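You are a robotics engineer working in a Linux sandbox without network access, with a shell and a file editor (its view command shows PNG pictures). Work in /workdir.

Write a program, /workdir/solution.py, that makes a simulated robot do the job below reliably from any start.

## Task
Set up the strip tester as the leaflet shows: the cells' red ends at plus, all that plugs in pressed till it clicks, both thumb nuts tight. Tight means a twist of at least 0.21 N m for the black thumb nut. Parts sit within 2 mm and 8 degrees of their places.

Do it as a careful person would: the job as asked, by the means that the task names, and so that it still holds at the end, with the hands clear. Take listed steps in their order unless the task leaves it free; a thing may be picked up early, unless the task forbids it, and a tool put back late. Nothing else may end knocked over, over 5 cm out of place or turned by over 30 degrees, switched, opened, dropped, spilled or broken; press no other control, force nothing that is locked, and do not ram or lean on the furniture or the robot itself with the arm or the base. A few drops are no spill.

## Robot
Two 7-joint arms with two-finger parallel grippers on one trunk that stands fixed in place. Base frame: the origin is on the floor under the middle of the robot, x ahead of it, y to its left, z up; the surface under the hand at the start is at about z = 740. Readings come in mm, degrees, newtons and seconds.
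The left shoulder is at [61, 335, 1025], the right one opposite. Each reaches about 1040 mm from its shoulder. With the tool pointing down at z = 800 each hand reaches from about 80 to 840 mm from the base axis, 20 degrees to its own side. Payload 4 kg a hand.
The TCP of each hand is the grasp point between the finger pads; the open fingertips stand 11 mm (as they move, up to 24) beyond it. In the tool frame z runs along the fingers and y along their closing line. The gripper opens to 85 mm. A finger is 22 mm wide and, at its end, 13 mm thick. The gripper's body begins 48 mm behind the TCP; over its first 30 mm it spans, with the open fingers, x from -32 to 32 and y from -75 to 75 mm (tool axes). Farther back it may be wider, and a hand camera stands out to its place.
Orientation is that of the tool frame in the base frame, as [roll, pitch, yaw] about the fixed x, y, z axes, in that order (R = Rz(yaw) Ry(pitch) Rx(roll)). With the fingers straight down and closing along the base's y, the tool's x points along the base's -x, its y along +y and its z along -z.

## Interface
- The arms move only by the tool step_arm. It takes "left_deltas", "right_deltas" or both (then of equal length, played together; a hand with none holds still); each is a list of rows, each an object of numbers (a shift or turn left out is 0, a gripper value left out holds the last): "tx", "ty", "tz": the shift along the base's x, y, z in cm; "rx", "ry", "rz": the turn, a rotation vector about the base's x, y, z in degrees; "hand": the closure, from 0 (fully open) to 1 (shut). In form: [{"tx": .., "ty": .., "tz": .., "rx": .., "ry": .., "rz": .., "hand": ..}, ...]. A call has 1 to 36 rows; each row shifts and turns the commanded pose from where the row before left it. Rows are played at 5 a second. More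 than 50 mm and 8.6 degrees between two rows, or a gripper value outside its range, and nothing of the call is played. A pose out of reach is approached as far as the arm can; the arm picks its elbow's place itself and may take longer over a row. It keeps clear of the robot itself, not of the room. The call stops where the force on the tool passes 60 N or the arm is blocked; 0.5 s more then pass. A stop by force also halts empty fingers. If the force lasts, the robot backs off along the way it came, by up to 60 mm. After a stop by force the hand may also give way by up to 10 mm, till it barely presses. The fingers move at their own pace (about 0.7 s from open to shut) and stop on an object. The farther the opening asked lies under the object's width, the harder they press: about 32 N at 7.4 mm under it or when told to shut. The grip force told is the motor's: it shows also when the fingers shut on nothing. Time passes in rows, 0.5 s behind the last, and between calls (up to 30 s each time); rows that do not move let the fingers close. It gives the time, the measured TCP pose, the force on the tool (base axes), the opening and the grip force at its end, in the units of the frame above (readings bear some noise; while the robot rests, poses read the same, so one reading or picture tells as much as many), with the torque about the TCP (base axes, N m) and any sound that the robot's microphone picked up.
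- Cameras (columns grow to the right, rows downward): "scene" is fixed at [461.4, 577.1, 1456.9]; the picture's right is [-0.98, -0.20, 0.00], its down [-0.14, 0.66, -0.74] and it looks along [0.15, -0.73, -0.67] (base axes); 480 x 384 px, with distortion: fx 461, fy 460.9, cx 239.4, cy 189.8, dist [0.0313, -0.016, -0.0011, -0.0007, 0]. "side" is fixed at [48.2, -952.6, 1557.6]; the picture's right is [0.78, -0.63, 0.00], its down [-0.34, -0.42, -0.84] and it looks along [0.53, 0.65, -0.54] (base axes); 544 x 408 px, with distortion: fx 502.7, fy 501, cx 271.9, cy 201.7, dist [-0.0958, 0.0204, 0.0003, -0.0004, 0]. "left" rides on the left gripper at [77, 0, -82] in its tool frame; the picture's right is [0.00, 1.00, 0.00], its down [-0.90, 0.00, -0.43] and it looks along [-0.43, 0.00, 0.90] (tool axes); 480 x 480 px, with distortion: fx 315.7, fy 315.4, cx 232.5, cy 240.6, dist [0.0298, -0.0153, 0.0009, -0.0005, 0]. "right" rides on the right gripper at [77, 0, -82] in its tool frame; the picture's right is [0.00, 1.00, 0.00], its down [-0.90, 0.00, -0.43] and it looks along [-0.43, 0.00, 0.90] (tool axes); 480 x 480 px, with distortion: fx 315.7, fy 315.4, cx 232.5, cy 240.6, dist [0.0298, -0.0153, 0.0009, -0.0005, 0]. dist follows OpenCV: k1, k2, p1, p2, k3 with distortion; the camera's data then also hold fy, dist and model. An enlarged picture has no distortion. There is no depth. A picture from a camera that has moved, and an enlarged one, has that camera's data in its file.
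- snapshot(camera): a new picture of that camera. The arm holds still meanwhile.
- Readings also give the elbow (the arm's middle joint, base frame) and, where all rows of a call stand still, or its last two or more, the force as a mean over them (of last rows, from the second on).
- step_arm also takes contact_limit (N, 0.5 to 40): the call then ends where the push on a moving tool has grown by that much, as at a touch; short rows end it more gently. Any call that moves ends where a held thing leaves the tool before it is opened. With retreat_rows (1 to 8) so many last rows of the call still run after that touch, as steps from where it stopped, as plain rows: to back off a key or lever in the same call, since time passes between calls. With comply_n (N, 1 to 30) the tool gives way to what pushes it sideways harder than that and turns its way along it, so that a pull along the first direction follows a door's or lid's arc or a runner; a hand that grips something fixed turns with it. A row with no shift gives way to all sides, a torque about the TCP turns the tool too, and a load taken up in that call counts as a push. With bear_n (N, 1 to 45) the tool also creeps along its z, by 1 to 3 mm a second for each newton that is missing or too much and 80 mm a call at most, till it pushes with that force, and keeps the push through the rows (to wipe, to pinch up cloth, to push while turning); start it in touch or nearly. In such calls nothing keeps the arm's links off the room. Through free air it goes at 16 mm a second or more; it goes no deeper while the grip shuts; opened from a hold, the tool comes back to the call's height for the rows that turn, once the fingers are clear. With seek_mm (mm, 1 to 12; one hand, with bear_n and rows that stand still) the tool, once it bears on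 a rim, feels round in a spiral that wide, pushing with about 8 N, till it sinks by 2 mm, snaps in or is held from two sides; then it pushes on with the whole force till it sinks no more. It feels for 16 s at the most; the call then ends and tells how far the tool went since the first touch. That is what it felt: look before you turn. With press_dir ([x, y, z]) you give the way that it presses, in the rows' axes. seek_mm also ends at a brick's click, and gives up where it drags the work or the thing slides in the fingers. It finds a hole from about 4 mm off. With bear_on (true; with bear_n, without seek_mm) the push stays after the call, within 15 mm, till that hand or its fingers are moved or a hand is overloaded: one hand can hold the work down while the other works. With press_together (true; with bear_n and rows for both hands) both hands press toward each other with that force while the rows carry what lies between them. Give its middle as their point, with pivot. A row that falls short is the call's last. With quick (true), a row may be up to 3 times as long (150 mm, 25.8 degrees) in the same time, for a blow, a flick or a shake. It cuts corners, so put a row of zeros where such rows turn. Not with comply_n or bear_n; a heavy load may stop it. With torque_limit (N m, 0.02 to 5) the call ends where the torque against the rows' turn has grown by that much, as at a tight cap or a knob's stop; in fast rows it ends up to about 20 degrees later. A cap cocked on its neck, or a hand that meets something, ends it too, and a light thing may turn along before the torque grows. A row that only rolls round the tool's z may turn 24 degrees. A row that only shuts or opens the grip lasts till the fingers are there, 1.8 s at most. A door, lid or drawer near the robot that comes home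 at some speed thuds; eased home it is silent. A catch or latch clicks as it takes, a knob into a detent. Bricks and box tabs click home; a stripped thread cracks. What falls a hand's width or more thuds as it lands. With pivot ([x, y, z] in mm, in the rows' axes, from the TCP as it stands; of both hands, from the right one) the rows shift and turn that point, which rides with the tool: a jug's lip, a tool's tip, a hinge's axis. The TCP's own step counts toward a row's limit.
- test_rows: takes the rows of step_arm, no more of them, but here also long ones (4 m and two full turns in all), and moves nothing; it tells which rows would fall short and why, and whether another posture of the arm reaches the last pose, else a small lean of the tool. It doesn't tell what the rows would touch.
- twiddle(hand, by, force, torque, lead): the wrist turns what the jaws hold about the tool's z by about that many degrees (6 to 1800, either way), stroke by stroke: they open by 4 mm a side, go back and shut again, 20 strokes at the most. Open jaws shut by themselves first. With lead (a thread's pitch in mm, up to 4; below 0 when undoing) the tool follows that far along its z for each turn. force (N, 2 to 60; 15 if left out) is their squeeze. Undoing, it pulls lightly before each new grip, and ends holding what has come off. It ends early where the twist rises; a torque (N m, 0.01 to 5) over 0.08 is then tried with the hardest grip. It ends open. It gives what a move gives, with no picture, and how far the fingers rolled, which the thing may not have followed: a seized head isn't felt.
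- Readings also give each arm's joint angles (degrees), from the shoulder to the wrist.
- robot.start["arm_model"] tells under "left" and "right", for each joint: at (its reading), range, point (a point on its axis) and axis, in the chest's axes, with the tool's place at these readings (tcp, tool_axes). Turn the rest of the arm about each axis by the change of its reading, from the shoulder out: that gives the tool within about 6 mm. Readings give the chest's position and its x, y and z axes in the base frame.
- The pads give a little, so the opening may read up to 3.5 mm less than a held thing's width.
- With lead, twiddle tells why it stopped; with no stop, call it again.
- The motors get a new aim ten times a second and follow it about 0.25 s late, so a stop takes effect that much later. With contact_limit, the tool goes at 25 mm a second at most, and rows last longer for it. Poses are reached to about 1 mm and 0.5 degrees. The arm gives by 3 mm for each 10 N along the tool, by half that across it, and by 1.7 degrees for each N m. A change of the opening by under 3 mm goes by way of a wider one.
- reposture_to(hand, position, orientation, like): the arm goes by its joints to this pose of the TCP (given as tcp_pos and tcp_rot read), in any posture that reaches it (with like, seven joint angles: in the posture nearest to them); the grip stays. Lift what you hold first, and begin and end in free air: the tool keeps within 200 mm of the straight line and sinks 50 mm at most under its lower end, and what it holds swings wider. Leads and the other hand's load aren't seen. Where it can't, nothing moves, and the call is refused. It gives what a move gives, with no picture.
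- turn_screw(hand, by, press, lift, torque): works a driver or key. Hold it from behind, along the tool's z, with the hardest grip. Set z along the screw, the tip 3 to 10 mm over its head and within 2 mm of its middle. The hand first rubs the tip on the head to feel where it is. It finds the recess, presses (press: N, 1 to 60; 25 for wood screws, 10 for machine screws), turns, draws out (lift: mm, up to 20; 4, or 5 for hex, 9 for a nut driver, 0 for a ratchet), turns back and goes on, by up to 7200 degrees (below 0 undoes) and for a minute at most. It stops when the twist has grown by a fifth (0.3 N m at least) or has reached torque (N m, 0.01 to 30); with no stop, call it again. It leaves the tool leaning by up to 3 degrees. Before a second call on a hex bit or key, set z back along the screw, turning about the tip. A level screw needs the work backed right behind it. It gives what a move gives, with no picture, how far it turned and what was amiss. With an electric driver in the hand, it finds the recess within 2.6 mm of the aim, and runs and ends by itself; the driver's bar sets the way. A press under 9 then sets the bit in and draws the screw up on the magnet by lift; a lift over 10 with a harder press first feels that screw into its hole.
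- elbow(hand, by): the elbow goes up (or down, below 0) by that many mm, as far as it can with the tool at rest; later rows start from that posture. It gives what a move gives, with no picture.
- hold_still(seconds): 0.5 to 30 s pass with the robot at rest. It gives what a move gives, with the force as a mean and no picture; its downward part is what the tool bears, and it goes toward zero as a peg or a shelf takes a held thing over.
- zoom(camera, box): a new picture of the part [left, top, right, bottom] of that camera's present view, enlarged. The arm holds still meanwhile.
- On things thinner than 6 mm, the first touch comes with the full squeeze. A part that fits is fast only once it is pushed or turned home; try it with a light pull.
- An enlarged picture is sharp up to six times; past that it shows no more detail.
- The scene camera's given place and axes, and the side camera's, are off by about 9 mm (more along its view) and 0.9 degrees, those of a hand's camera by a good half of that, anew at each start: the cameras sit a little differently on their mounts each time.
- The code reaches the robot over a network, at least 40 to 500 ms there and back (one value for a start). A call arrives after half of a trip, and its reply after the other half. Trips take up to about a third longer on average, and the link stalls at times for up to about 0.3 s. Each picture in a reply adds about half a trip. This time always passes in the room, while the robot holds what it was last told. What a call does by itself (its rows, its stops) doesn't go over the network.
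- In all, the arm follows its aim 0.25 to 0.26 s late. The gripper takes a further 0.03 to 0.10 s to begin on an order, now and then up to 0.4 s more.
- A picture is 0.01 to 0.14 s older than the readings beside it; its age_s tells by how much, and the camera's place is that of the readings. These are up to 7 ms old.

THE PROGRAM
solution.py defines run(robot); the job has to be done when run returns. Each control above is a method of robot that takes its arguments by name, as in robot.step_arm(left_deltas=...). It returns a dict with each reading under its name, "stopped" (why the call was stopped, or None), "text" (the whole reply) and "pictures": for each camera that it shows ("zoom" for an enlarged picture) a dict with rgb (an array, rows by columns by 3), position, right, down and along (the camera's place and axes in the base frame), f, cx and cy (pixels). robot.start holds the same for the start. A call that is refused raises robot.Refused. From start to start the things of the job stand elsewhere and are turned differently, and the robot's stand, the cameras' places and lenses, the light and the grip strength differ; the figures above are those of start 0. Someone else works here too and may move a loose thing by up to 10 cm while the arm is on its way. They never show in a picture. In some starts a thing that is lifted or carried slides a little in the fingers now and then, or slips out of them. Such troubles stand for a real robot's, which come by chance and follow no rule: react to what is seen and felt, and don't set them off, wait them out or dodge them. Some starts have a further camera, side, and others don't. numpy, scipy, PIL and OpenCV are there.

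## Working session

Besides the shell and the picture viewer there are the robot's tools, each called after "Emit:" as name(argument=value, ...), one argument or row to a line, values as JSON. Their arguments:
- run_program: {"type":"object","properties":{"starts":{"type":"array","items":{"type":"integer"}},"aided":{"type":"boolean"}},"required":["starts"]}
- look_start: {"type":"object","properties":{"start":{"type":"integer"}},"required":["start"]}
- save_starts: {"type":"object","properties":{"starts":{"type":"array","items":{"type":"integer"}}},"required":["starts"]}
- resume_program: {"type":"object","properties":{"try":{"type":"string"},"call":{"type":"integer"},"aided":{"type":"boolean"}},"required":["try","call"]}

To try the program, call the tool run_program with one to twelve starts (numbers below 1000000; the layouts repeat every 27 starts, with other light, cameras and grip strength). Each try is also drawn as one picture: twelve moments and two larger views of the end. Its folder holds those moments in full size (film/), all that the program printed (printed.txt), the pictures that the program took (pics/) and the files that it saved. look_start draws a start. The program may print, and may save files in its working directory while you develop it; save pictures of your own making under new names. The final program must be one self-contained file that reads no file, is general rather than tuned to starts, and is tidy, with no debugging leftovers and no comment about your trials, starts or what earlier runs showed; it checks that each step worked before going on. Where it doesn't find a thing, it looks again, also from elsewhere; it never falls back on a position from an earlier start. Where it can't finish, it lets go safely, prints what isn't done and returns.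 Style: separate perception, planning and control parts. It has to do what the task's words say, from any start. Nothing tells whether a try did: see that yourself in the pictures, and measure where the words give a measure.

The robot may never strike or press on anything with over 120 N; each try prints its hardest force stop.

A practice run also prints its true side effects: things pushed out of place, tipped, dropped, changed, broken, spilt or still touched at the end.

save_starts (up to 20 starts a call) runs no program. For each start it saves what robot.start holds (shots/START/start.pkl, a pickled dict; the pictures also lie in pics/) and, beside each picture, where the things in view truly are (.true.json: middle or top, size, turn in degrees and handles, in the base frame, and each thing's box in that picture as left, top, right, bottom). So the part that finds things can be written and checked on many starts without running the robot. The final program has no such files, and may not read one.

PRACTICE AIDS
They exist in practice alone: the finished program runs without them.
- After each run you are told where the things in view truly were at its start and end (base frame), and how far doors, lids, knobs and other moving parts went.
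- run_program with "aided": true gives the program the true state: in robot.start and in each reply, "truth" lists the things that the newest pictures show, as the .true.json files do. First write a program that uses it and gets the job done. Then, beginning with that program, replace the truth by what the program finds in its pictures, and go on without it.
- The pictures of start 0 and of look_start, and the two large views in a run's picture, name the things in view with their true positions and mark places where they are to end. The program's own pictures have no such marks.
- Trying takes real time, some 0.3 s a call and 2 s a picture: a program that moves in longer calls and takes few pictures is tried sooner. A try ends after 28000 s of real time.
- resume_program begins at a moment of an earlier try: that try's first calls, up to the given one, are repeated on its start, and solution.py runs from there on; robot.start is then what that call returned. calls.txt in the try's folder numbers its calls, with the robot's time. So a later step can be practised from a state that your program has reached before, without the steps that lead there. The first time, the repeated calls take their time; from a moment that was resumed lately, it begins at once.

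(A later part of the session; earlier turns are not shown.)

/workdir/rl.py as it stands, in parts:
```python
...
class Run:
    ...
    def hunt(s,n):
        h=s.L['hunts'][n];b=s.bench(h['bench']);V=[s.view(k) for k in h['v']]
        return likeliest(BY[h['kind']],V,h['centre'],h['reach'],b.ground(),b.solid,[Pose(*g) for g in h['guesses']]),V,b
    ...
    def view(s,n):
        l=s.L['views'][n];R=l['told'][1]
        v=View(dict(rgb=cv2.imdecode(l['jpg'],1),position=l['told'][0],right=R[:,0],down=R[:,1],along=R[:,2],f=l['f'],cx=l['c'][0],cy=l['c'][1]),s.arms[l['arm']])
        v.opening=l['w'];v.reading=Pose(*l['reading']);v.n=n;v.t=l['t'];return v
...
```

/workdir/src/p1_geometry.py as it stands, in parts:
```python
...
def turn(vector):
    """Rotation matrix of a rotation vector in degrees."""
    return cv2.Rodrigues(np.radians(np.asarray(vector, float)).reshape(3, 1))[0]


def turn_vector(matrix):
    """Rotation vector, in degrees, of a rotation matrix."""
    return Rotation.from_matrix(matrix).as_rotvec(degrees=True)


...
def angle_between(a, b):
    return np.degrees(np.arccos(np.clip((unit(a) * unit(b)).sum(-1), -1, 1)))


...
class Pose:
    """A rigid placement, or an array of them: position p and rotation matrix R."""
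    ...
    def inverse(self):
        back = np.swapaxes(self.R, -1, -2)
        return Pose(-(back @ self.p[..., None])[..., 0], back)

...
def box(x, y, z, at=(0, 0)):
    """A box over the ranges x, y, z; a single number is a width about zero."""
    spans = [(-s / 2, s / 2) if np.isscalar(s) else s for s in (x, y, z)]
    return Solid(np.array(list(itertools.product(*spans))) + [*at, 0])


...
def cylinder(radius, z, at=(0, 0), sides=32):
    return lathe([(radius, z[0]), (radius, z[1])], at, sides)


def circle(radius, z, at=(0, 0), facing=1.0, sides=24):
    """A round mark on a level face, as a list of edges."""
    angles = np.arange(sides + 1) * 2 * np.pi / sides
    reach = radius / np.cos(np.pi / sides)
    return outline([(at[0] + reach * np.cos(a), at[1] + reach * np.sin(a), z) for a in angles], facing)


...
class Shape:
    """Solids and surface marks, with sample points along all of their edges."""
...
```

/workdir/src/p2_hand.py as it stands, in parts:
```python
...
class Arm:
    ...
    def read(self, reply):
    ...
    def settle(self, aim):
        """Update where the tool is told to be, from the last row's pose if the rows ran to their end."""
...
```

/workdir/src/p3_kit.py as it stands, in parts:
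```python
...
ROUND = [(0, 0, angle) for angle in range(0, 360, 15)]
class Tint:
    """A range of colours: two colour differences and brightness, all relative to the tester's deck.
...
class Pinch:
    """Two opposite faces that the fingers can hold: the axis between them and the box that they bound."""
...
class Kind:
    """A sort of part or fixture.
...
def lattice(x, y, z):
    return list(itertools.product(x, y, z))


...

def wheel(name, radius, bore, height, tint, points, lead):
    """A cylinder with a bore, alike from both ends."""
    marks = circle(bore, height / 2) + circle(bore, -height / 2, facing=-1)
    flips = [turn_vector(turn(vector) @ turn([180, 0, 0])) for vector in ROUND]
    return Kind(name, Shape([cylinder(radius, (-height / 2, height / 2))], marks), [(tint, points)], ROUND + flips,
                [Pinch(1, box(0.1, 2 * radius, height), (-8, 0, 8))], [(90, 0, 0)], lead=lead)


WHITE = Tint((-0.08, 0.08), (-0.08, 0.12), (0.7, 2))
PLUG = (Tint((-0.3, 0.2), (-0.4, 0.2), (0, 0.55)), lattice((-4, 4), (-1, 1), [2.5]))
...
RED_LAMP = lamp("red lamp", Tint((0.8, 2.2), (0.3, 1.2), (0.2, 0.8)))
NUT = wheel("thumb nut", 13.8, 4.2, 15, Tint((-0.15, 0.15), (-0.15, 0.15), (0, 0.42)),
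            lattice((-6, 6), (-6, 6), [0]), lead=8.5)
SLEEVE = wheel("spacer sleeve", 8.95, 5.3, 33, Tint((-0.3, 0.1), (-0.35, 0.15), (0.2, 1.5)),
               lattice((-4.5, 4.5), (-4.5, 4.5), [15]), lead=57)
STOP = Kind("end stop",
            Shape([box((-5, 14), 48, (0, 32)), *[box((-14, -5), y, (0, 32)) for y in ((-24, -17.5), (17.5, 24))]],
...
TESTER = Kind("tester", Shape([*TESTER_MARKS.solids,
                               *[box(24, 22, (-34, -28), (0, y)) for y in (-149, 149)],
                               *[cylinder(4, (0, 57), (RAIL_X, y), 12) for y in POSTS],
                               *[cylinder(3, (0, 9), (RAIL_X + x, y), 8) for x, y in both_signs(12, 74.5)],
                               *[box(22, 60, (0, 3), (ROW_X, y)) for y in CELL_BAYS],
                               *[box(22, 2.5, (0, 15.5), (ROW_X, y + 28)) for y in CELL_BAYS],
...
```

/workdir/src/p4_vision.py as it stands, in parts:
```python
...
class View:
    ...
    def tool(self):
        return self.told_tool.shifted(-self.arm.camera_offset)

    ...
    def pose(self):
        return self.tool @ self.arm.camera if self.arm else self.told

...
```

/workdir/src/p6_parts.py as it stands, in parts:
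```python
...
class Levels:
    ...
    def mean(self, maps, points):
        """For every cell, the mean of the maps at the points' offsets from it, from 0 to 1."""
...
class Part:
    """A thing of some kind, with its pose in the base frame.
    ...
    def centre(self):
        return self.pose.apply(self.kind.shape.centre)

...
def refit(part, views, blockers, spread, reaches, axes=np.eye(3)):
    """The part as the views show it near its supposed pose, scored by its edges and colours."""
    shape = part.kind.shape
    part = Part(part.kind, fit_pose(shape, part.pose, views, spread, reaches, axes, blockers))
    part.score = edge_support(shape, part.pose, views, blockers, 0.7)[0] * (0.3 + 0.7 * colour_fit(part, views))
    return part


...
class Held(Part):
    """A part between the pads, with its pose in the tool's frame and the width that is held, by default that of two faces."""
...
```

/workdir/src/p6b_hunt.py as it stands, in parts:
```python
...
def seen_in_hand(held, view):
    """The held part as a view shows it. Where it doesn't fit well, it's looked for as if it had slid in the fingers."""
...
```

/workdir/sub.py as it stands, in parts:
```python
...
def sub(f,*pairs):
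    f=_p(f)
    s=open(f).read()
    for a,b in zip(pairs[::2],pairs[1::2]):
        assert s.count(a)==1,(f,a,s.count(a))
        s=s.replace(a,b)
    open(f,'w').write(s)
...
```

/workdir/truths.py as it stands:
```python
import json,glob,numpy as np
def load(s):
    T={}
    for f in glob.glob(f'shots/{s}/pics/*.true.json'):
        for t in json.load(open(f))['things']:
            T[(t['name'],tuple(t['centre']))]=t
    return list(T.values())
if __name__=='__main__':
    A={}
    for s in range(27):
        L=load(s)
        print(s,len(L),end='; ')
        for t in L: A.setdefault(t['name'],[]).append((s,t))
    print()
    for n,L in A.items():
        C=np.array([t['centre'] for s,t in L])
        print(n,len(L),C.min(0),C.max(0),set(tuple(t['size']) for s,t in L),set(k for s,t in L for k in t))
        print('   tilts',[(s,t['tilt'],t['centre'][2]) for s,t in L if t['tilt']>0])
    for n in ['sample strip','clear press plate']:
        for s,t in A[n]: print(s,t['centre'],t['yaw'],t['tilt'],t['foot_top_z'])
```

```bash
cd /workdir && cat src/p8b_route.py src/p9_rig.py; cat t_rp.py t_sv3.py dev.py
```

```text
# ======================================================================================
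# Planning: the order of work, routes, viewpoints and strokes
# ======================================================================================

def open_places(bench):
    """For each step of the leaflet, the kinds and poses of the places that are still empty."""
    def filled(kind, pose):
        return any(part.kind is kind and part.sits_at(pose, 9, 9) for part in bench.fitted)

    steps = [[(kind, bench.tester.pose @ pose) for kind, pose in step] for step in LEAFLET]
    return [[(kind, pose) for kind, pose in step if not filled(kind, pose)] for step in steps]


def next_places(bench):
    """The kind to fit next by the leaflet, and the places that are open to it.

    The row of blocks grows outward from one slot, so that no block has to go between two others.
    The strip goes midway between the end stops, which have some play.
    """
    step = next(filter(None, open_places(bench)))
    kind = step[0][0]
    places = [pose for other, pose in step if other is kind]
    if kind is BLOCK:
        places = ([pose for pose in places if any(np.linalg.norm(part.pose.p - pose.p) < 25 for part in bench.fitted)]
                  or [min(places, key=lambda pose: abs(pose.p[1]))])
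    if kind is STRIP:
        middle = np.mean([part.pose.p for part in bench.fitted if part.kind is STOP], axis=0)
        places = [Pose([*middle[:2], pose.p[2]], pose.R) for pose in places]
    return kind, places


def way_out(tool):
    """The direction, as nearly straight up as can be, in which open fingers come off a part."""
    return unit(UP - tool.R[2, 1] * tool.R[:, 1])


def roomy_opening(relief, tool, width):
    """The opening that leaves the fingers most room on both sides, toward the part and toward its neighbours."""
    width = round(width)
    return min((width + extra for extra in (6, 9, 13, 18)), key=lambda opening: 8 / (opening - width)
               + relief.crowding(tool[None], *hand_points(opening, width))[0])


def bulk(openings, held=None):
    """Sparse points in the tool's frame on the hand, at these openings, and on what it holds; and their pads."""
    points, pads = hand_points(4 * int(max(openings) / 4 + 1), 4 * int(min(openings) / 4))
    keep = (pads > 0) & (np.arange(len(pads)) % 2 == 0) | (np.arange(len(pads)) % 5 == 0)
    cargo = held.pose.apply(held.kind.shape.points[::4]) if held else np.zeros((0, 3))
    return np.vstack([points[keep], cargo]), np.r_[pads[keep], np.zeros(len(cargo))]


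def route(relief, arm, goal, points, pads):
    """Rows of poses that take the hand and its load through free air to a goal, slowly where room is short."""
    def cost(legs):
        poses = Pose.stack([pose for leg in legs for pose in in_rows(leg, 16)])
        tight = np.clip(relief.shortfall(poses, points) / 20, 0, 2)
        flipping = np.clip(5 - arm.posture(poses)[3].min(), 0, 12)
        return (0.1 * len(tight) + 0.5 * tight.sum() + np.minimum(arm.strain(poses), 8).max() + flipping
                + relief.crowding(poses[tight > 0], points, pads + 5).sum())

    top = max(arm.aim.p[2], goal.p[2])
    detours = [[Pose([end.p[0] - pull, end.p[1], top + lift], end.R) for end in (arm.aim, goal)]
               for lift in (0, 20, 45, 80, 140) for pull in (0, 50, 110, 180)]
    rows = []
    for leg in min((arm.legs([*corners, goal]) for corners in [[], *detours]), key=cost):
        if max(leg[0].gap(leg[-1])) > 0.5 or not rows:
            tight = relief.shortfall(Pose.stack(leg), points) > 0
            for k in range(len(leg) - 1):
                rows += in_rows(leg[k:k + 2], 16, 4.2) if tight[k:k + 2].any() else in_rows(leg[k:k + 2])
            rows.append(leg[-1])
    return rows


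def hover(relief, arm, tool, points):
    """A pose in free air from which the camera sees what lies between the fingers at a tool pose."""
    pose = arm.drawn_in(tool.shifted(25 * UP - 60 * tool.R[:, 2]))
    return arm.drawn_in(pose.raised(np.clip(relief.shortfall(pose, points, 10), 0, 40)))


@functools.lru_cache(maxsize=None)
def attitudes(step, leans):
    """Tool orientations all round, step degrees apart: upright, and leaning by so much to all sides."""
    leans = [(0, 0)] + [(lean * np.cos(a), lean * np.sin(a)) for lean in leans for a in np.arange(12) * np.pi / 6]
    return np.array([tool_axes(yaw, lean) for yaw in range(-180, 180, step) for lean in leans])


def vantages(arm, target, sight, distance):
    """Tool poses from which the camera sees a target at a distance, with costs for strain and for missing a line of sight."""
    R = attitudes(20, (12, 24, 36))
    lines = R @ [-0.26, 0, 0.966]
    poses = Pose(target - distance * lines - R @ CAMERA_MOUNT.p, R)
    rolling = np.abs(arm.posture(poses)[2] - arm.joints[6])
    return poses, arm.strain(poses) + (angle_between(lines, sight) / 15) ** 2 + rolling / 120


def vantage(relief, arm, target, sight, distance):
    """The best free pose for looking at a target along a line of sight, and its cost."""
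    poses, costs = vantages(arm, target, sight, distance)
    costs = costs + np.where(relief.shortfall(poses, bulk([FULL_OPENING])[0]) > -5, np.inf, 0)
    return poses[costs.argmin()], costs.min()


def survey_stations(arm, tester):
    """Tool poses for two rows of views, three each, that cover the arm's half of the table from well above it."""
    def station(x, y, yaw, lean):
        R = tool_axes(arm.side * yaw, (lean, 0))
        return Pose(tester.apply([x, arm.side * y, 306]) - R @ CAMERA_MOUNT.p, R)

    return [station(-250, y, 25, 0) for y in (270, 160, 50)], [station(10, y, 165, 20) for y in (50, 160, 270)]


def tester_station(arm, tester):
    """The tool pose for a close view of the tester."""
    for lean in range(0, 40, 4):
        R = tool_axes(arm.side * 90, (lean, 0))
        pose = Pose(tester.apply([0, -10, 0]) - R @ (CAMERA_MOUNT.p + [-72, 0, 229]), R)
        if arm.strain(pose) < 1:
            break
    return pose


def scout_stations(arm, tester):
    """Two tool poses side by side, clear of the leaflets, that show the leaflets and what lies at their feet."""
    poses, costs = vantages(arm, tester.apply([150, arm.side * 270, 0]), [0.5, 0, -0.87], 420)
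    beside = poses.shifted(50 * poses.R[:, :, 1])
    safe = (poses.p[:, 2] > TABLE + 210) & (np.maximum(poses.p[:, 0], beside.p[:, 0]) < tester.p[0] + 20)
    best = np.where(safe, costs + arm.strain(beside), np.inf).argmin()
    return poses[best], beside[best]


def holding_stance(relief, arm, held, goal, fitting):
    """The cost and tool pose for bringing a part, as it is held, to a goal."""
    costs, tools = stances(arm, held.kind, goal, Grasps(held.pose.inverse()[None], [held.width], [0]), relief, fitting)
    return costs[0], tools[0]


def best_seat(bench, arm, held):
    """The pose on its holder to which a part is best brought as it is held, or None."""
    relief = Relief(bench)
    return min(seat_poses(bench, held), key=lambda seat: holding_stance(relief, arm, held, seat, False)[0], default=None)


def tips_at(height, lean, opening, overhang):
    """A tool pose, leaning by so many degrees, whose fingertips' lowest edge is at a height and overhangs the origin."""
    R, side = tool_axes(0, (lean, 0)), 1 if lean >= 0 else -1
    return Pose([-side * overhang, 0, height] - R @ [side * PAD_HALF_WIDTH, 0, fingertip(opening)], R)


def ring(pose, step):
    """A pose turned clockwise about its own z, step by step, all the way round."""
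    return Pose.stack([pose @ Pose(R=about_z(-angle)) for angle in range(0, 360, step)])


def pressing_stance(relief, arms, part):
    """The arm and tool pose with which shut fingertips best rest on top of a fitted part, or (None, None).

    On a block their edge stays outside the pins, between which it would wedge.
    """
    top, options = Pose([*part.centre[:2], part.corners[:, 2].max()]), []
    for arm, lean in itertools.product(arms, range(-40, 41, 10)):
        tools = ring(top, 15) @ tips_at(0, lean, 0, 10 if part.kind is BLOCK else 11 - abs(lean) / 4)
        costs = arm.strain(tools.raised(15)) + relief.crowding(tools, *hand_points(0)) + (lean / 25) ** 2
        options.append((costs.min(), arm, tools[costs.argmin()]))
    cost, arm, tool = min(options, key=lambda option: option[0])
    return (arm, tool) if cost < BLOCKED else (None, None)


def nut_stroke(relief, arms, nut, busy):
    """The arm and the tool poses of the best clockwise stroke about a thumb nut's axis, or (None, None)."""
    options = []
    points, pads = hand_points(38, 28)
    for arm, lean in itertools.product(arms, (0, -12, 12, -22, 22, -32, 32, -42, 42)):
        tools = ring(nut, STROKE_STEP) @ tips_at(-4.5, lean, 28, 11 - abs(lean) / 4)
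        costs = arm.strain(tools) + relief.crowding(tools, points[::3], pads[::3] + 2)
        for first, count in itertools.product(range(len(costs)), range(4, 32)):
            index = (first + np.arange(count)) % len(costs)
            cost = costs[index].max() + 0.3 * costs[index].mean() + 40 / count + abs(lean) / 60 + 0.3 * (arm is not busy)
            options.append((cost, arm, tools, index))
    cost, arm, tools, index = min(options, key=lambda option: option[0])
    return (arm, [tools[k] for k in index]) if cost < BLOCKED else (None, None)
# ======================================================================================
# Control: motions and pictures
# ======================================================================================

class Trouble(Exception):
    """Something that keeps the job from going on."""


class Lost(Exception):
    """The part that was held has left the fingers."""


def closure(opening):
    return float(np.clip(1 - opening / FULL_OPENING, 0, 1))


class Rig:
    """Sends motions to the robot, takes pictures, and keeps the readings.

    latches counts the snaps heard, less the pops; pop is where the lower hand was at the last pop.
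    """

    def __init__(self, robot):
        self.robot = robot
        self.arms = [Arm(name, robot.start) for name in ("left", "right")]
        self.latches, self.pop = 0, None

    def call(self, control, **arguments):
        reply = getattr(self.robot, control)(**arguments)
        for arm in self.arms:
            arm.read(reply)
        return self.listen(reply)

    def listen(self, reply):
        lines = [line.partition(":") for line in reply["text"].splitlines()]
        sounds = [sound.strip() for label, _, heard in lines if label == "heard" for sound in heard.split(",")]
        self.latches += sounds.count("snap") - sounds.count("pop")
        if "pop" in sounds:
            self.pop = min((arm.pose.p for arm in self.arms), key=lambda place: place[2])
        return reply

    def follow(self, arm, steps, opening=None, **options):
        """Play one row for each step: a pose to go to, or an opening to wait for. Gives why it was stopped, or None.

        opening is one that the fingers take on the way.
        """
        rows, aim = [], arm.aim
        for step in steps:
            if isinstance(step, Pose):
                change = [*(step.p - aim.p) / 10, *turn_vector(step.R @ aim.R.T)]
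                rows.append(dict(zip(("tx", "ty", "tz", "rx", "ry", "rz"), map(float, change))))
                aim = step
            else:
                rows.append({"hand": closure(step)})
        if opening is not None:
            rows[0]["hand"] = closure(opening)
        for first in range(0, len(rows), 36):
            stopped = self.call("step_arm", **{f"{arm.name}_deltas": rows[first:first + 36]}, **options)["stopped"]
            if stopped:
                break
        arm.settle(None if stopped or "bear_n" in options else aim)
        return stopped

    def glide(self, arm, goal, opening=None):
        """Move straight to a goal, high over the table."""
        if self.follow(arm, in_rows(arm.legs([goal])[0]) + [arm.drawn_in(goal)], opening):
            raise Trouble(f"the {arm.name} arm was stopped on its way")

    def slide(self, arm, goal, stride, **options):
        """Move a short way along a straight line, by so many millimetres a row."""
        return self.follow(arm, [arm.drawn_in(pose) for pose in in_rows([arm.aim, goal], stride, 4)], **options)

    def seek(self, arm, force, width):
        """Feel round for a hole below what the hand holds, and push it in."""
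        self.follow(arm, [arm.aim] * 3, bear_n=force, seek_mm=width, press_dir=[0, 0, -1])

    def relax(self, arm):
        """Give way to the force on the tool till it is slight, so that the hand doesn't spring aside when it comes free."""
        for _ in range(5):
            if arm.loaded:
                self.follow(arm, [arm.aim.shifted(0.8 * arm.give)])

    def release(self, arm, opening, way):
        """Ease off, open the fingers, and shift the tool by way."""
        self.relax(arm)
        self.follow(arm, [opening, *map(arm.drawn_in, in_rows([arm.aim, arm.aim.shifted(way)], 10))])

    def still_holds(self, arm, held):
        """Whether the fingers hold a part as they did. Raises Lost where they are empty."""
        if abs(arm.opening - held.width) > 3.5:
            self.follow(arm, [0, 0])
        if arm.opening < 2.5:
            raise Lost
        return abs(arm.opening - held.width) <= 3.5

    def untangle(self, arm, always=False):
        """From high over the near side of the table, bring the arm home in its usual posture, unless it's there."""
        usual = arm.pose.gap(arm.home)[0] < 30 and arm.swivel < 28 and arm.joints[1] > 5 and not arm.twisted
        if arm.pose.p[2] > TABLE + 220 and arm.pose.p[0] < arm.home.p[0] + 180 and (always or not usual):
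            angles = Rotation.from_matrix(arm.home.R).as_euler("xyz", degrees=True)
            with contextlib.suppress(self.robot.Refused):
                self.call("reposture_to", hand=arm.name, position=arm.home.p.tolist(), orientation=angles.tolist(),
                          like=arm.HOME_JOINTS)
            arm.settle(None)

    def picture(self, arm, centre=None, radius=None):
        """A picture by a hand's camera: the whole view, or enlarged to a radius about a point."""
        corner, size = np.zeros(2), PICTURE_SIZE
        if radius:
            seen = (arm.pose @ arm.camera).local(centre)
            size = int(np.clip(2 * arm.focal * radius / max(seen[2], 1.0), 80, PICTURE_SIZE))
            corner = np.clip(seen[:2] / max(seen[2], 1.0) * arm.focal + arm.principal - size / 2, 0, PICTURE_SIZE - size)
        left, top = map(int, corner)
        reply = self.listen(self.robot.zoom(camera=arm.name, box=[left, top, left + size, top + size]))
        return View(reply["pictures"]["zoom"], arm)

    def room_views(self):
        """New pictures by all the cameras."""
        return [View(self.robot.snapshot(camera=name)["pictures"][name]) for name in self.robot.start["pictures"]]
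exec(open('rl.py').read())
# t_rp.py START:n,n  replan
for a in sys.argv[1:]:
    d,ns=a.split(':');r=Run(d)
    for n in ns.split(','):
        p=r.L['plans'][int(n)];b=r.bench(p['bench']);k=BY[p['kind']];t=time.time()
        parts=b.strays[:1] or [x for x in b.loose if x.kind is k]
        m=best_move(b,list(r.arms.values()),parts,[Pose(*g)@Pose([0,0,4*(k is PLATE and r.d[5:8]<'027')]) for g in p['goals']],None,not b.strays)
        y,l=yaw_and_lean(m.pick.R);tip=m.pick.apply([0,0,fingertip(m.width)])
        print(d,n,k.name,m.part.centre,f'cost {m.cost:.1f}',m.arm.name,'tip',tip,'y',round(y),l.round(),'w',m.width,'in tool',m.pick.local(m.part.centre)-[0,0,fingertip(m.width)],m.goal and m.goal.p,m.fitting,f'{time.time()-t:.0f}s')
exec(open('rl.py').read())
import time,re
for d in sys.argv[1:]:
    r=Run(d);T=Pose(*r.L['bench']['T'])
    V=[r.view(k) for k in range(18)]
    rows=[V[k] for k in (0,1,2,4,5,6,9,10,11,13,14,15)];sc=[V[k] for k in (7,8,16,17)]
    line=[l for l in open(r.d+'/log.txt') if 'find v0' in l][0]
    old=[(n,np.array(p.split(),float),float(s)) for n,p,s in re.findall(r'<([a-z ]+) \[(.*?)\] t\d+ h\S+ s([\d.]+)>',line)]
    b=Bench(T)
    f=find_parts(rows+sc,T.apply([-30,0,0]),(320,KIT_WIDTH+15),b.missing,b.fixed)
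    new=[(p.kind.name,p.centre,p.score) for p in f]
    def only(A,B): return [f'{n[-6:]} {p.round()} {s:.2f}' for n,p,s in A if not any(n==m and np.linalg.norm(p-q)<2.5 for m,q,_ in B)]
    print(d,len(old),len(new),'OLD',only(old,new),'NEW',only(new,old),flush=True)
import pickle,json,glob,time,os
for _p in os.environ.get('PARTS','p0_head p1_geometry p2_hand p3_kit p4_vision p5_tester p6_parts p6b_hunt p7_bench p8_plan p8b_route p9_rig p10_job').split(): exec(compile(open(f'src/{_p}.py').read(),f'src/{_p}.py','exec'))
from montage import montage
np.set_printoptions(suppress=True,precision=2,linewidth=170)
TESTERS={int(k):v for k,v in json.load(open('tester.json')).items()}
def load_survey(d):
    s=int(d.split('start')[-1].strip('/'))%27;st=pickle.load(open(f'shots/{s}/start.pkl','rb'));arms={n:Arm(n,st) for n in('left','right')}
    L=pickle.load(open(d+'/log.pkl','rb'));V=[]
    for l in L:
        v=View(l['pic'],arms[l['hand']]);v.tag=l['tag'];v.l=l;v.opening=l.get('w',85);v.reading=Pose(l['p'],l['R']);V.append(v)
    return s,st,arms,V
def overlay(v,items,z=1,gamma=.75,crop=None):
    im=cv2.resize((255*(v.rgb[:,:,::-1]/255.)**gamma).astype('u1'),None,fx=z,fy=z,interpolation=cv2.INTER_CUBIC).copy()
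    for sh,pose in items:
        e=Edges(v,sh,pose).search(1);m=e.matched(.5)
        for u,k in zip(e.pixels,m): cv2.circle(im,(int((u[0]+.5)*z*16-8),int((u[1]+.5)*z*16-8)),12,(0,255,255) if k else (255,0,255),-1,cv2.LINE_AA,4)
    return im

def ortho(v,z,x0,x1,y0,y1,cell=1.,img=None):
    g=level_grid(np.arange(x1,x0,-cell),np.arange(y1,y0,-cell),z);px=v.project(g)
    o=v.sample(v.rgb if img is None else img,px);return o*(v.sample(v.clear,px,cv2.INTER_NEAREST)>0)[...,None]
def grid_on(o,x0,x1,y0,y1,cell=1.,step=50):
    o=np.ascontiguousarray(o)
    for x in range(int(x0//step+1)*step,int(x1),step): r=int((x1-x)/cell);o[r,::4]=(0,255,255);cv2.putText(o,str(x),(2,r-2),0,.45,(0,255,255),1)
    for y in range(int(y0//step+1)*step,int(y1),step): c=int((y1-y)/cell);o[::4,c]=(0,255,255);cv2.putText(o,str(y),(c+2,12),0,.45,(0,255,255),1)
    return o
def fit_dims(make,x0,pose,views,spread,reaches=(3,2,1.5,1,.7,.5),pspread=(5,5,0,0,0,5),blockers=()):
    """make(x)->Shape with fixed topology; numeric dims fit through edge offsets"""
    x=np.array(x0,float);spread=np.array(spread,float)
    for reach in reaches:
        sh=make(x);pose=fit_pose(sh,pose,views,pspread,(reach,),blockers=blockers)
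        E=[Edges(v,sh,pose,blockers).search(reach) for v in views]
        r=np.concatenate([(e.offset/e.scale)[e.found] for e in E]);J=[]
        for k in range(len(x)):
            s2=make(x+.02*np.eye(len(x))[k]);col=[]
            for e in E:
                P=e.local[e.found]
                if len(s2.points)==len(sh.points):
                    i=np.array([np.argmin(abs(sh.points-p).sum(1)) for p in P],int);Q=s2.points[i]
                else: Q=P
                col.append(((e.view.project(pose.apply(Q))-e.pixels[e.found])*e.across[e.found]).sum(1)/e.scale[e.found]/.02)
            J.append(np.concatenate(col))
        for k in range(6):
            if pspread[k]: J.append(np.concatenate([((e.view.project(pose.nudged(.02*np.eye(6)[k]).apply(e.local[e.found]))-e.pixels[e.found])*e.across[e.found]).sum(1)/e.scale[e.found]/.02 for e in E]))
        J=np.array(J).T;sp=np.r_[spread,[p for p in pspread if p]];d=np.zeros(len(sp))
        for _ in range(5):
            w=1/(1+((r-J@d)/(.4*reach))**2)**2
            d=np.linalg.solve(J.T@(J*w[:,None])+np.diag(sp**-2.),J.T@(w*r))
        x+=d[:len(x)];st=np.zeros(6);st[np.array(pspread)>0]=d[len(x):];pose=pose.nudged(st)
    return x,pose,np.median(abs(r))
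def crop(v,items,P,rad,out=300):
    u=v.project(np.array(P,float));r=rad*v.scale(np.array(P,float));z=out/2/r
    im=cv2.warpAffine((255*(v.rgb[:,:,::-1]/255.)**.75).astype('u1'),np.array([[z,0,out/2-z*u[0]],[0,z,out/2-z*u[1]]]),(out,out),flags=cv2.INTER_CUBIC)
    for sh,pose in items:
        e=Edges(v,sh,pose).search(1);m=e.matched(.5)
        for q,k in zip((e.pixels-u)*z+out/2,m): cv2.circle(im,(int(q[0]*16),int(q[1]*16)),14,(0,255,255) if k else (255,0,255),-1,cv2.LINE_AA,4)
    return im
```

```bash
cd /workdir && cat src/x_debug.py sh.sh ev.sh; ./ev.sh 328 | tail -40
```

```text
import resource,pickle,time,traceback,sys
np.set_printoptions(suppress=True,precision=1,linewidth=250,floatmode='fixed')
class D:
    f=None;cap=2100;over=False;t=0.;hunts=[];plans=[];views=[];fits=[];depth=0;job=None;truth=None
def P(*a):
    if D.f: print(f'{D.t:6.1f}'+' '*D.depth,*a,file=D.f,flush=True)
def ps(p): y,l=yaw_and_lean(p.R);return f'{p.p} y{y:.0f} l{l.round().astype(int)}'
def dv(a,b,R=np.eye(3)): return f'{(a.p-b.p)@R}{turn_vector(a.R@b.R.T)@R}'
def desc(x):
    if isinstance(x,Arm):return x.name[0].upper()
    if isinstance(x,Part):return f'<{x.kind.name} {x.centre} t{x.pose.tilt:.0f} h{x.pose.heading:.0f} s{x.score:.2f}>'
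    if isinstance(x,Kind):return x.name
    if isinstance(x,Move):return f'<move {x.cost:.1f} {desc(x.arm)} {desc(x.part)} pick {ps(x.pick)} w{x.width:.0f} to {x.goal and x.goal.p} {"fit" if x.fitting else "STAGE"}>'
    if isinstance(x,Pose):return f'{x.p}'
    if isinstance(x,(tuple,)):return ' '.join(map(desc,x))
    if isinstance(x,(list,set,dict)):return f'[{len(x)}]'
    return str(x)
def trace(cls,name):
    f=getattr(cls,name)
    def g(self,*a,**k):
        P(name.upper(),*map(desc,a));D.depth+=1
        try: r=f(self,*a,**k)
        finally: D.depth-=1
        if r is not None or name=='take':P(name,'->',desc(r))
        return r
    setattr(cls,name,g)
for _n in('survey','search','take','insert','set_down','fit','press','tighten','scan','examine','verify','audit','park'): trace(Job,_n)
_call=Rig.call
def call(self,control,**k):
    r=_call(self,control,**k);D.t=r['t'];D.r=r
    self.sounds=getattr(self,'sounds',[])+[s.strip() for l in r['text'].splitlines() if l.startswith('heard:') for s in l[6:].split(',')]
    if D.t>D.cap and not D.over: D.over=True;raise Trouble('practice time cap')
    if control!='step_arm':P(control.upper(),[a.joints for a in self.arms if a.name==k.get('hand')],r['stopped'])
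    return r
Rig.call=call
_follow=Rig.follow
def follow(self,arm,poses,opening=None,**k):
    n=len(getattr(self,"sounds",[]));last=([arm.aim]+[p for p in poses if isinstance(p,Pose)])[-1];r=_follow(self,arm,poses,opening,**k)
    st=(r or '').replace("the force on the tool changed by as much as was asked; the commanded pose now lies on the row's line, as far along as the tool got",'TOUCH')[:110]
    P('.',sys._getframe(1).f_code.co_name,desc(arm),len(poses),ps(arm.pose),'e',arm.pose.p-last.p,f'{arm.pose.gap(last)[1]:.1f}','F',arm.force,'T',(100*arm.torque).round().astype(int),f'w{arm.opening:.1f}/{arm.squeeze:.0f} sw{arm.swivel:.0f}',*[','.join(f'{j:.0f}' for j in arm.joints)]*(sys._getframe(1).f_code.co_name in('travel','glide')),*[f'{a}={b}' for a,b in k.items() if a!='press_dir'],'STOP:'*bool(r)+st,*['HEARD:'+s for s in self.sounds[n:]])
    return r
Rig.follow=follow
_picture=Rig.picture
def picture(self,arm,*a):
    v=_picture(self,arm,*a);v.n=len(D.views)
    D.views.append(dict(jpg=cv2.imencode('.jpg',v.rgb,[cv2.IMWRITE_JPEG_QUALITY,96,cv2.IMWRITE_JPEG_SAMPLING_FACTOR,cv2.IMWRITE_JPEG_SAMPLING_FACTOR_444])[1],told=(v.told.p,v.told.R),f=v.focal[0],c=v.centre,arm=arm.name,reading=(arm.pose.p,arm.pose.R),w=arm.opening,t=D.t,by=sys._getframe(1).f_code.co_name));return v
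Rig.picture=picture
_refit=refit
def refit(part,views,blockers,spread,reaches,axes=np.eye(3)):
    r=_refit(part,views,blockers,spread,reaches,axes);by=sys._getframe(1).f_code.co_name
    if by!='settle':
        P('~',by,part.kind.name,f'v{views[0].n}',f's{r.score:.2f} c{colour_fit(r,views):.2f}',f'{(r.centre-part.centre)@axes}{turn_vector(r.pose.R@part.pose.R.T)@axes}')
        D.fits.append(dict(v=[v.n for v in views],kind=part.kind.name,a=(part.pose.p,part.pose.R),b=(r.pose.p,r.pose.R),s=r.score,by=by,step=sys._getframe(2).f_code.co_name))
    return r
_sih=seen_in_hand
def seen_in_hand(held,view):
    r=_sih(held,view);a,b=view.tool@held.pose,view.tool@r.pose;kind=held.kind
    P('~ inhand',kind.name,f'v{view.n} s{r.score:.2f}',f'{r.centre-held.centre}{turn_vector(r.pose.R@held.pose.R.T)}')
    D.fits.append(dict(v=[view.n],kind=kind.name,a=(a.p,a.R),b=(b.p,b.R),s=r.score,by='inhand',step='bring'));return r
def snap(b): return dict(T=(b.tester.pose.p,b.tester.pose.R),clutter=cv2.imencode('.png',b.clutter.astype('u2'))[1],extent=b.extent,**{k:[(p.kind.name,p.pose.p,p.pose.R) for p in getattr(b,k)] for k in('fixtures','loose','fitted')})
_lik=likeliest
def likeliest(kind,views,centre,reach,ground,known,guesses=()):
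    t=time.process_time();r=_lik(kind,views,centre,reach,ground,known,guesses);P(f'hunt#{len(D.hunts)} v{views[0].n if views else -1}+{len(views)} r{reach} {time.process_time()-t:.0f}s',*map(desc,r[:3]))
    D.hunts.append(dict(kind=kind.name,v=[v.n for v in views],centre=centre,reach=reach,bench=snap(D.job.bench),guesses=[(g.p,g.R) for g in guesses],found=[(p.pose.p,p.pose.R,p.score) for p in r]));return r
_best=best_move
def best_move(*a):
    t=time.process_time();r=_best(*a);P(f'plan#{len(D.plans)} {time.process_time()-t:.1f}s');D.plans.append(dict(bench=snap(a[0]),kind=a[2][0].kind.name,goals=[(g.p,g.R) for g in a[3]]));return r
_find=find_parts
def find_parts(views,*a):
    t=time.process_time();r=_find(views,*a);P(f'find v{views[0].n}+{len(views)} {time.process_time()-t:.1f}s',*map(desc,r));return r
_init=Job.__init__
def init(self,robot): _init(self,robot);D.job=self
Job.__init__=init
_do=Job.do
def do(self):
    try:_do(self)
    except Exception as e:
        if not isinstance(e,Trouble):P(traceback.format_exc());print(traceback.format_exc()[-700:])
        raise
Job.do=do
_run=run
def run(robot):
    D.f=open('log.txt','w')
    try: _run(robot)
    except Exception: P(traceback.format_exc());print(traceback.format_exc()[-700:])
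    j=D.job;b=j.bench;print('fitted',b and len(b.fitted),'t',D.t,'MB',resource.getrusage(0).ru_maxrss>>10,'cpu',round(time.process_time()))
    pickle.dump(dict(views=D.views,fits=D.fits,hunts=D.hunts,plans=D.plans,arms={a.name:((a.camera.p,a.camera.R),a.camera_offset,a.white) for a in j.arms},bench=b and snap(b)),open('log.pkl','wb'))
#!/bin/bash
# sh.sh run t0 t1
d=$(ls -d runs/*_start$1 | tail -1); [ -d "runs/$1" ] && d=runs/$1
awk -v a=$2 -v b=$3 '$1+0>=a && $1+0<=b' $d/log.txt | grep -v 'contact_limit=6 *$' | sed -E 's/stopped in row ([0-9]+) \((left|right) hand\):/r\1/; s/contact_limit/cl/; s/ +/ /g; s/\[ /[/g; s/\]\[[-0-9. ]*\] F/] F/' | cut -c1-${4:-190}
#!/bin/bash
# ev.sh START t0 t1 [pattern]: events only
d=$(ls -d runs/*_start$1 | tail -1)
awk -v a=${2:-0} -v b=${3:-99999} '$1+0>=a && $1+0<=b' $d/log.txt | grep -E "${4:-DROP|STAGE|SEARCH|hunt|VERIFY|verify|PRESS|False|None|left the tool|Trace|Error|pop|thud}" | sed -E 's/ +/ /g; s/\[ /[/g; s/\.[0-9]( |\])/\1/g; s/probe |spacer |sample |press |thumb |end //g' | cut -c1-${5:-170}
 605 . travel R 13 [653 111 879] y-135 l[7 7] e [-2 -0 0] 0 F [-0 -0 1] T [-4 1 2] w0.0/33 sw37 28,67,-38,32,35,78,-2 STOP:stopped in row 13 (right hand): the held thing 
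 608 SEARCH nut [657 113 885]
 608 VERIFY <nut [659 113 830] t0 h-0 s1.00>
 620 ~ verify nut v59 s0.06 c0.00 [0 -0 -0][0 0 -0]
 620 verify -> False
 633 hunt#0 v63+4 r160 17s <nut [729 -16 746] t170 h2 s0.56>
 662 hunt#1 v67+4 r12 11s <nut [731 -16 747] t0 h45 s0.80>
 704 VERIFY <nut [659 113 830] t0 h-0 s1.00>
 717 ~ verify nut v75 s0.58 c1.00 [-0 -0 1][-0 0 -0]
 717 verify -> True
```

```bash
cd /workdir && ./sh.sh 328 660 730 200 | grep -v ' \. travel' | head -50; ./sh.sh 328 730 1400 200 | wc -l
```

```text
 662.9 hunt#1 v67+4 r12 11s <thumb nut [731.1 -16.7 747.5] t0 h45 s0.80>
 662.9 examine -> True
 662.9 AUDIT
 662.9 plan#14 2.4s
 662.9 TAKE <move 1.7 R <thumb nut [731.1 -16.7 747.5] t0 h45 s0.80> pick [735.0 -16.7 771.0] y180 l[10 0] w28 to [659.3 113.9 830.0] fit>
 678.6 ~ sight thumb nut v71 s0.88 c1.00 [1.2 0.1 -0.0][-0.0 -0.0 1.7]
 682.7 . slide R 6 [736.9 -15.1 771.1] y-178 l[10 0] e [0.7 1.4 0.1] 0.2 F [-0.2 -0.1 -0.7] T [2 -3 4] w46.1/0 sw21 cl=5 
 684.1 . take R 1 [737.0 -15.2 771.5] y-178 l[10 0] e [0.5 0.7 0.5] 0.1 F [-0.3 0.9 0.1] T [3 -2 -3] w28.3/41 sw23 
 685.5 . slide R 3 [736.5 -16.3 777.5] y-178 l[10 0] e [-0.2 -0.7 0.3] 0.1 F [0.5 0.1 -0.2] T [-3 -1 1] w28.3/41 sw22 cl=12 
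 686.9 . slide R 3 [736.1 -15.1 799.5] y-178 l[10 0] e [-0.5 0.8 0.2] 0.1 F [0.2 -0.8 0.0] T [1 1 0] w28.3/40 sw21 
 686.9 take -> <thumb nut [-8.7 1.2 22.8] t170 h-180 s0.88>
 686.9 FIT R <thumb nut [-8.7 1.2 22.8] t170 h-180 s0.88> [659.3 113.9 830.0]
 690.3 ~ inhand thumb nut v72 s0.91 [-0.4 -0.1 2.5][0.0 -18.1 0.0]
 693.9 ~ inhand thumb nut v73 s0.92 [0.1 -0.1 -0.0][0.0 -0.0 0.0]
 693.9 INSERT R <thumb nut [-9.1 -0.2 25.3] t152 h-180 s0.92> [656.0 111.7 856.6] [659.3 113.9 830.0]
 695.9 . slide R 4 [656.4 111.9 869.1] y-150 l[24 14] e [0.4 0.2 -0.0] 0.2 F [0.7 -0.3 1.4] T [-1 -1 0] w27.3/41 sw21 cl=4 
 697.7 . lower R 7 [656.3 111.6 863.8] y-150 l[24 14] e [0.3 -0.1 10.2] 0.1 F [-0.8 -1.2 -0.5] T [1 1 -1] w27.3/41 sw22 cl=4 STOP:r5 TOUCH
 700.8 . seek R 3 [655.5 111.9 856.5] y-150 l[25 14] e [-0.8 0.3 -7.3] 0.6 F [0.5 1.1 0.3] T [3 4 -1] w27.3/41 sw21 bear_n=10 seek_mm=4 STOP:r3 it sank and bears again, or is held from two sides; the 
 700.8 insert -> True
 702.5 . release R 3 [656.4 111.6 872.6] y-150 l[25 14] e [0.9 -0.3 1.1] 0.0 F [-0.1 -0.3 0.0] T [-1 1 0] w45.8/0 sw21 
 704.7 ~ sight thumb nut v74 s0.56 c1.00 [0.4 -0.2 -0.0][0.0 0.0 -0.0]
 704.7 VERIFY <thumb nut [659.3 113.9 830.0] t0 h-0 s1.00>
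 717.6 ~ verify thumb nut v75 s0.58 c1.00 [-0.3 -0.1 1.2][-0.0 0.5 -0.3]
 717.6 verify -> True
 717.6 TIGHTEN <thumb nut [659.3 113.9 830.0] t0 h-0 s1.00>
 717.6 PARK R
 724.6 . park R 16 [377.6 -469.1 1031.4] y-70 l[0 0] e [-2.4 0.9 1.4] 0.3 F [-0.1 0.3 -1.4] T [2 0 1] w85.4/0 sw26 
 724.6 park -> True
39
```

```bash
cd /workdir && export OMP_NUM_THREADS=1 OPENBLAS_NUM_THREADS=1 && cat sub.py && cat > e.py <<'EOF'
exec(open('sub.py').read())
sub('p3_kit','''def wheel(name, radius, bore, height, tint, points, lead):
    """A cylinder with a bore, alike from both ends."""
    marks = circle(bore, height / 2) + circle(bore, -height / 2, facing=-1)
    flips = [turn_vector(turn(vector) @ turn([180, 0, 0])) for vector in ROUND]
    return Kind(name, Shape([cylinder(radius, (-height / 2, height / 2))], marks), [(tint, points)], ROUND + flips,
                [Pinch(1, box(0.1, 2 * radius, height), (-8, 0, 8))], [(90, 0, 0)], lead=lead)


''','',
'''NUT = wheel("thumb nut", 13.8, 4.2, 15, Tint((-0.15, 0.15), (-0.15, 0.15), (0, 0.42)),
            lattice((-6, 6), (-6, 6), [0]), lead=8.5)
SLEEVE = wheel("spacer sleeve", 8.95, 5.3, 33, Tint((-0.3, 0.1), (-0.35, 0.15), (0.2, 1.5)),
               lattice((-4.5, 4.5), (-4.5, 4.5), [15]), lead=57)
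''','''NUT = Kind("thumb nut",
           Shape([cylinder(13.8, (-3.5, 7.5)), cylinder(9, (-7.5, -3.5))], circle(4.2, 7.5) + circle(4.6, -7.5, facing=-1)),
           [(Tint((-0.15, 0.15), (-0.15, 0.15), (0, 0.42)), lattice((-6, 6), (-6, 6), [2]))], ROUND,
           [Pinch(1, box(0.1, 27.6, (-3.5, 7.5)), (-8, 0, 8))], [(90, 0, 0), (180, 0, 0)], lead=8.5)
SLEEVE = Kind("spacer sleeve", Shape([cylinder(8.95, (-16.5, 16.5))], circle(5.3, 16.5) + circle(5.3, -16.5, facing=-1)),
              [(Tint((-0.3, 0.1), (-0.35, 0.15), (0.2, 1.5)), lattice((-4.5, 4.5), (-4.5, 4.5), [15]))],
              ROUND + [turn_vector(turn(vector) @ turn([180, 0, 0])) for vector in ROUND],
              [Pinch(1, box(0.1, 17.9, 33), (-8, 0, 8))], [(90, 0, 0)], lead=57)
''')
EOF
python3 e.py && cat > t_nut2.py <<'EOF'
exec(open('rl.py').read())
r=Run('328')
for n in (0,1):
    f,V,b=r.hunt(n)
    print(n,[(p.centre,round(float(p.pose.tilt)),round(p.score,2)) for p in f])
    p=f[0]
    for R in (np.eye(3),turn([180,0,0])):
        q=settle(Part(NUT,Pose([*p.centre[:2],747.5],R)),V,[t.placed for t in b.solid]);print('   ',q.centre,q.pose.tilt,q.score)
b=r.b;bl=[t.placed for t in b.solid if t.kind is not NUT]
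for vs in ([74],[75,76,77,78]):
    V=[r.view(k) for k in vs]
    for z,R in ((830,np.eye(3)),(822.5,np.eye(3)),(822.5,turn([180,0,0]))):
        part=Part(NUT,Pose([659.3,113.9,z],R))
        q=refit(part,V,bl,[1.5,1.5,0,0,0,2] if len(V)==1 else [1.5,1.5,1.5,2,2,2],(2,1.2,.8));print(vs,z,R[2,2],q.centre,round(q.score,2))
EOF
python3 t_nut2.py
```

```text
def _p(f): return f if '/' in f or '.' in f else f'src/{f}.py'
def sub(f,*pairs):
    f=_p(f)
    s=open(f).read()
    for a,b in zip(pairs[::2],pairs[1::2]):
        assert s.count(a)==1,(f,a,s.count(a))
        s=s.replace(a,b)
    open(f,'w').write(s)
def cut(f,a,b,new):
    f=_p(f)
    s=open(f).read();i=s.index(a);j=s.index(b,i) if b else len(s)
    open(f,'w').write(s[:i]+new+s[j:])
0 [(array([731.28, -16.62, 747.5 ]), 180, np.float64(0.81))]
    [731.1  -16.43 747.5 ] 0.0 0.5307769929364278
    [731.28 -16.62 747.5 ] 180.0 0.8111198738170348
1 [(array([731.15, -16.93, 747.5 ]), 180, np.float64(0.97))]
    [731.19 -16.77 744.45] 1.2299529571145253 0.906026557711951
    [731.15 -16.89 747.5 ] 180.0 0.9617357001972388
[74] 830 1.0 [659.73 113.88 830.  ] 0.58
[74] 822.5 1.0 [658.93 114.05 822.5 ] 0.95
[74] 822.5 -1.0 [659.25 114.01 822.5 ] 0.3
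[75, 76, 77, 78] 830 1.0 [658.92 113.73 829.95] 0.64
[75, 76, 77, 78] 822.5 1.0 [658.79 113.74 819.24] 0.98
[75, 76, 77, 78] 822.5 -1.0 [658.79 113.7  822.84] 0.98
```

```bash
cd /workdir && export OMP_NUM_THREADS=1 OPENBLAS_NUM_THREADS=1 && cat > t_nut3.py <<'EOF'
exec(open('rl.py').read())
import collections
S=collections.defaultdict(list)
for d in sorted(glob.glob('runs/028_*')+glob.glob('runs/029_*')):
    if not os.path.exists(d+'/log.pkl'): continue
    r=Run(d)
    for f in r.fits:
        if f['kind']!='thumb nut': continue
        V=[r.view(k) for k in f['v']];a=Pose(*f['a']);old=Pose(*f['b'])
        if f['by']=='inhand':
            v=V[0]
            if a.tilt>90: a=a@Pose(R=turn([180,0,0]))
            h=Held(NUT,v.tool.inverse()@a);q=seen_in_hand(h,v);new=v.tool@q.pose
        else:
            bl=[t.placed for t in r.b.solid if t.kind is TESTER or (t.kind is not NUT and f['step']!='approach')]
            sp,re={'approach':([3,3,0,0,0,6],(3,2,1.2,.8)),'inspect':([1.5,1.5,0,0,0,2],(2,1.2,.8))}.get(f['step'],([1.5,1.5,1.5,2,2,2],(2,1.2,.8)))
            if a.tilt>90: a=a@Pose(R=turn([180,0,0]))
            q=refit(Part(NUT,a),V,bl,sp,re);new=q.pose
        key=f['step'] if abs(a.p[2]-822.5)>1 else 'tight'
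        S[key].append((f['s'],q.score,*(new.p-old.p),min(angle_between(new.R[:,2],old.R[:,2]),angle_between(new.R[:,2],-old.R[:,2]))))
        if q.score<.75 or np.linalg.norm(new.p-old.p)>1.2 or new.tilt>45: print(d,f['v'],key,round(f['s'],2),round(q.score,2),new.p-old.p,round(float(new.tilt)))
for k,v in S.items():
    v=np.array(v);print(k,len(v),'mean',v.mean(0),'min',v.min(0),'max',v.max(0))
EOF
python3 t_nut3.py
```

```text
runs/028_start320 [72] bring 0.95 1.0 [0.29 0.95 1.27] 0
runs/029_start328 [59, 60, 61, 62] g 0.06 0.06 [0.11 0.33 1.07] 1
runs/029_start328 [74] inspect 0.56 0.56 [ 0.01  0.01 -0.  ] 0
runs/029_start328 [75, 76, 77, 78] g 0.58 0.64 [-0.06 -0.04 -1.21] 1
runs/029_start333 [66] bring 0.33 0.91 [ 0.27 -0.19 -2.22] 1
approach 52 mean [ 0.95  0.98 -0.    0.02  0.    0.  ] min [ 0.81  0.81 -0.08 -0.05 -0.    0.  ] max [1.   1.   0.08 0.1  0.   0.  ]
bring 52 mean [0.81 0.97 0.05 0.06 0.   0.8 ] min [ 0.33  0.91 -0.17 -0.27 -2.22  0.  ] max [ 0.99  1.    0.29  0.95  1.27 17.92]
inspect 48 mean [0.89 0.97 0.01 0.01 0.   0.  ] min [ 0.56  0.56 -0.16 -0.11 -0.    0.  ] max [1.   1.   0.1  0.09 0.   0.  ]
tight 47 mean [ 0.83  0.96 -0.01 -0.    0.    0.  ] min [ 0.72  0.9  -0.09 -0.1  -0.    0.  ] max [0.98 0.99 0.04 0.15 0.   0.  ]
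g 2 mean [ 0.32  0.35  0.03  0.15 -0.07  0.54] min [ 0.06  0.06 -0.06 -0.04 -1.21  0.3 ] max [0.58 0.64 0.11 0.33 1.07 0.78]
```

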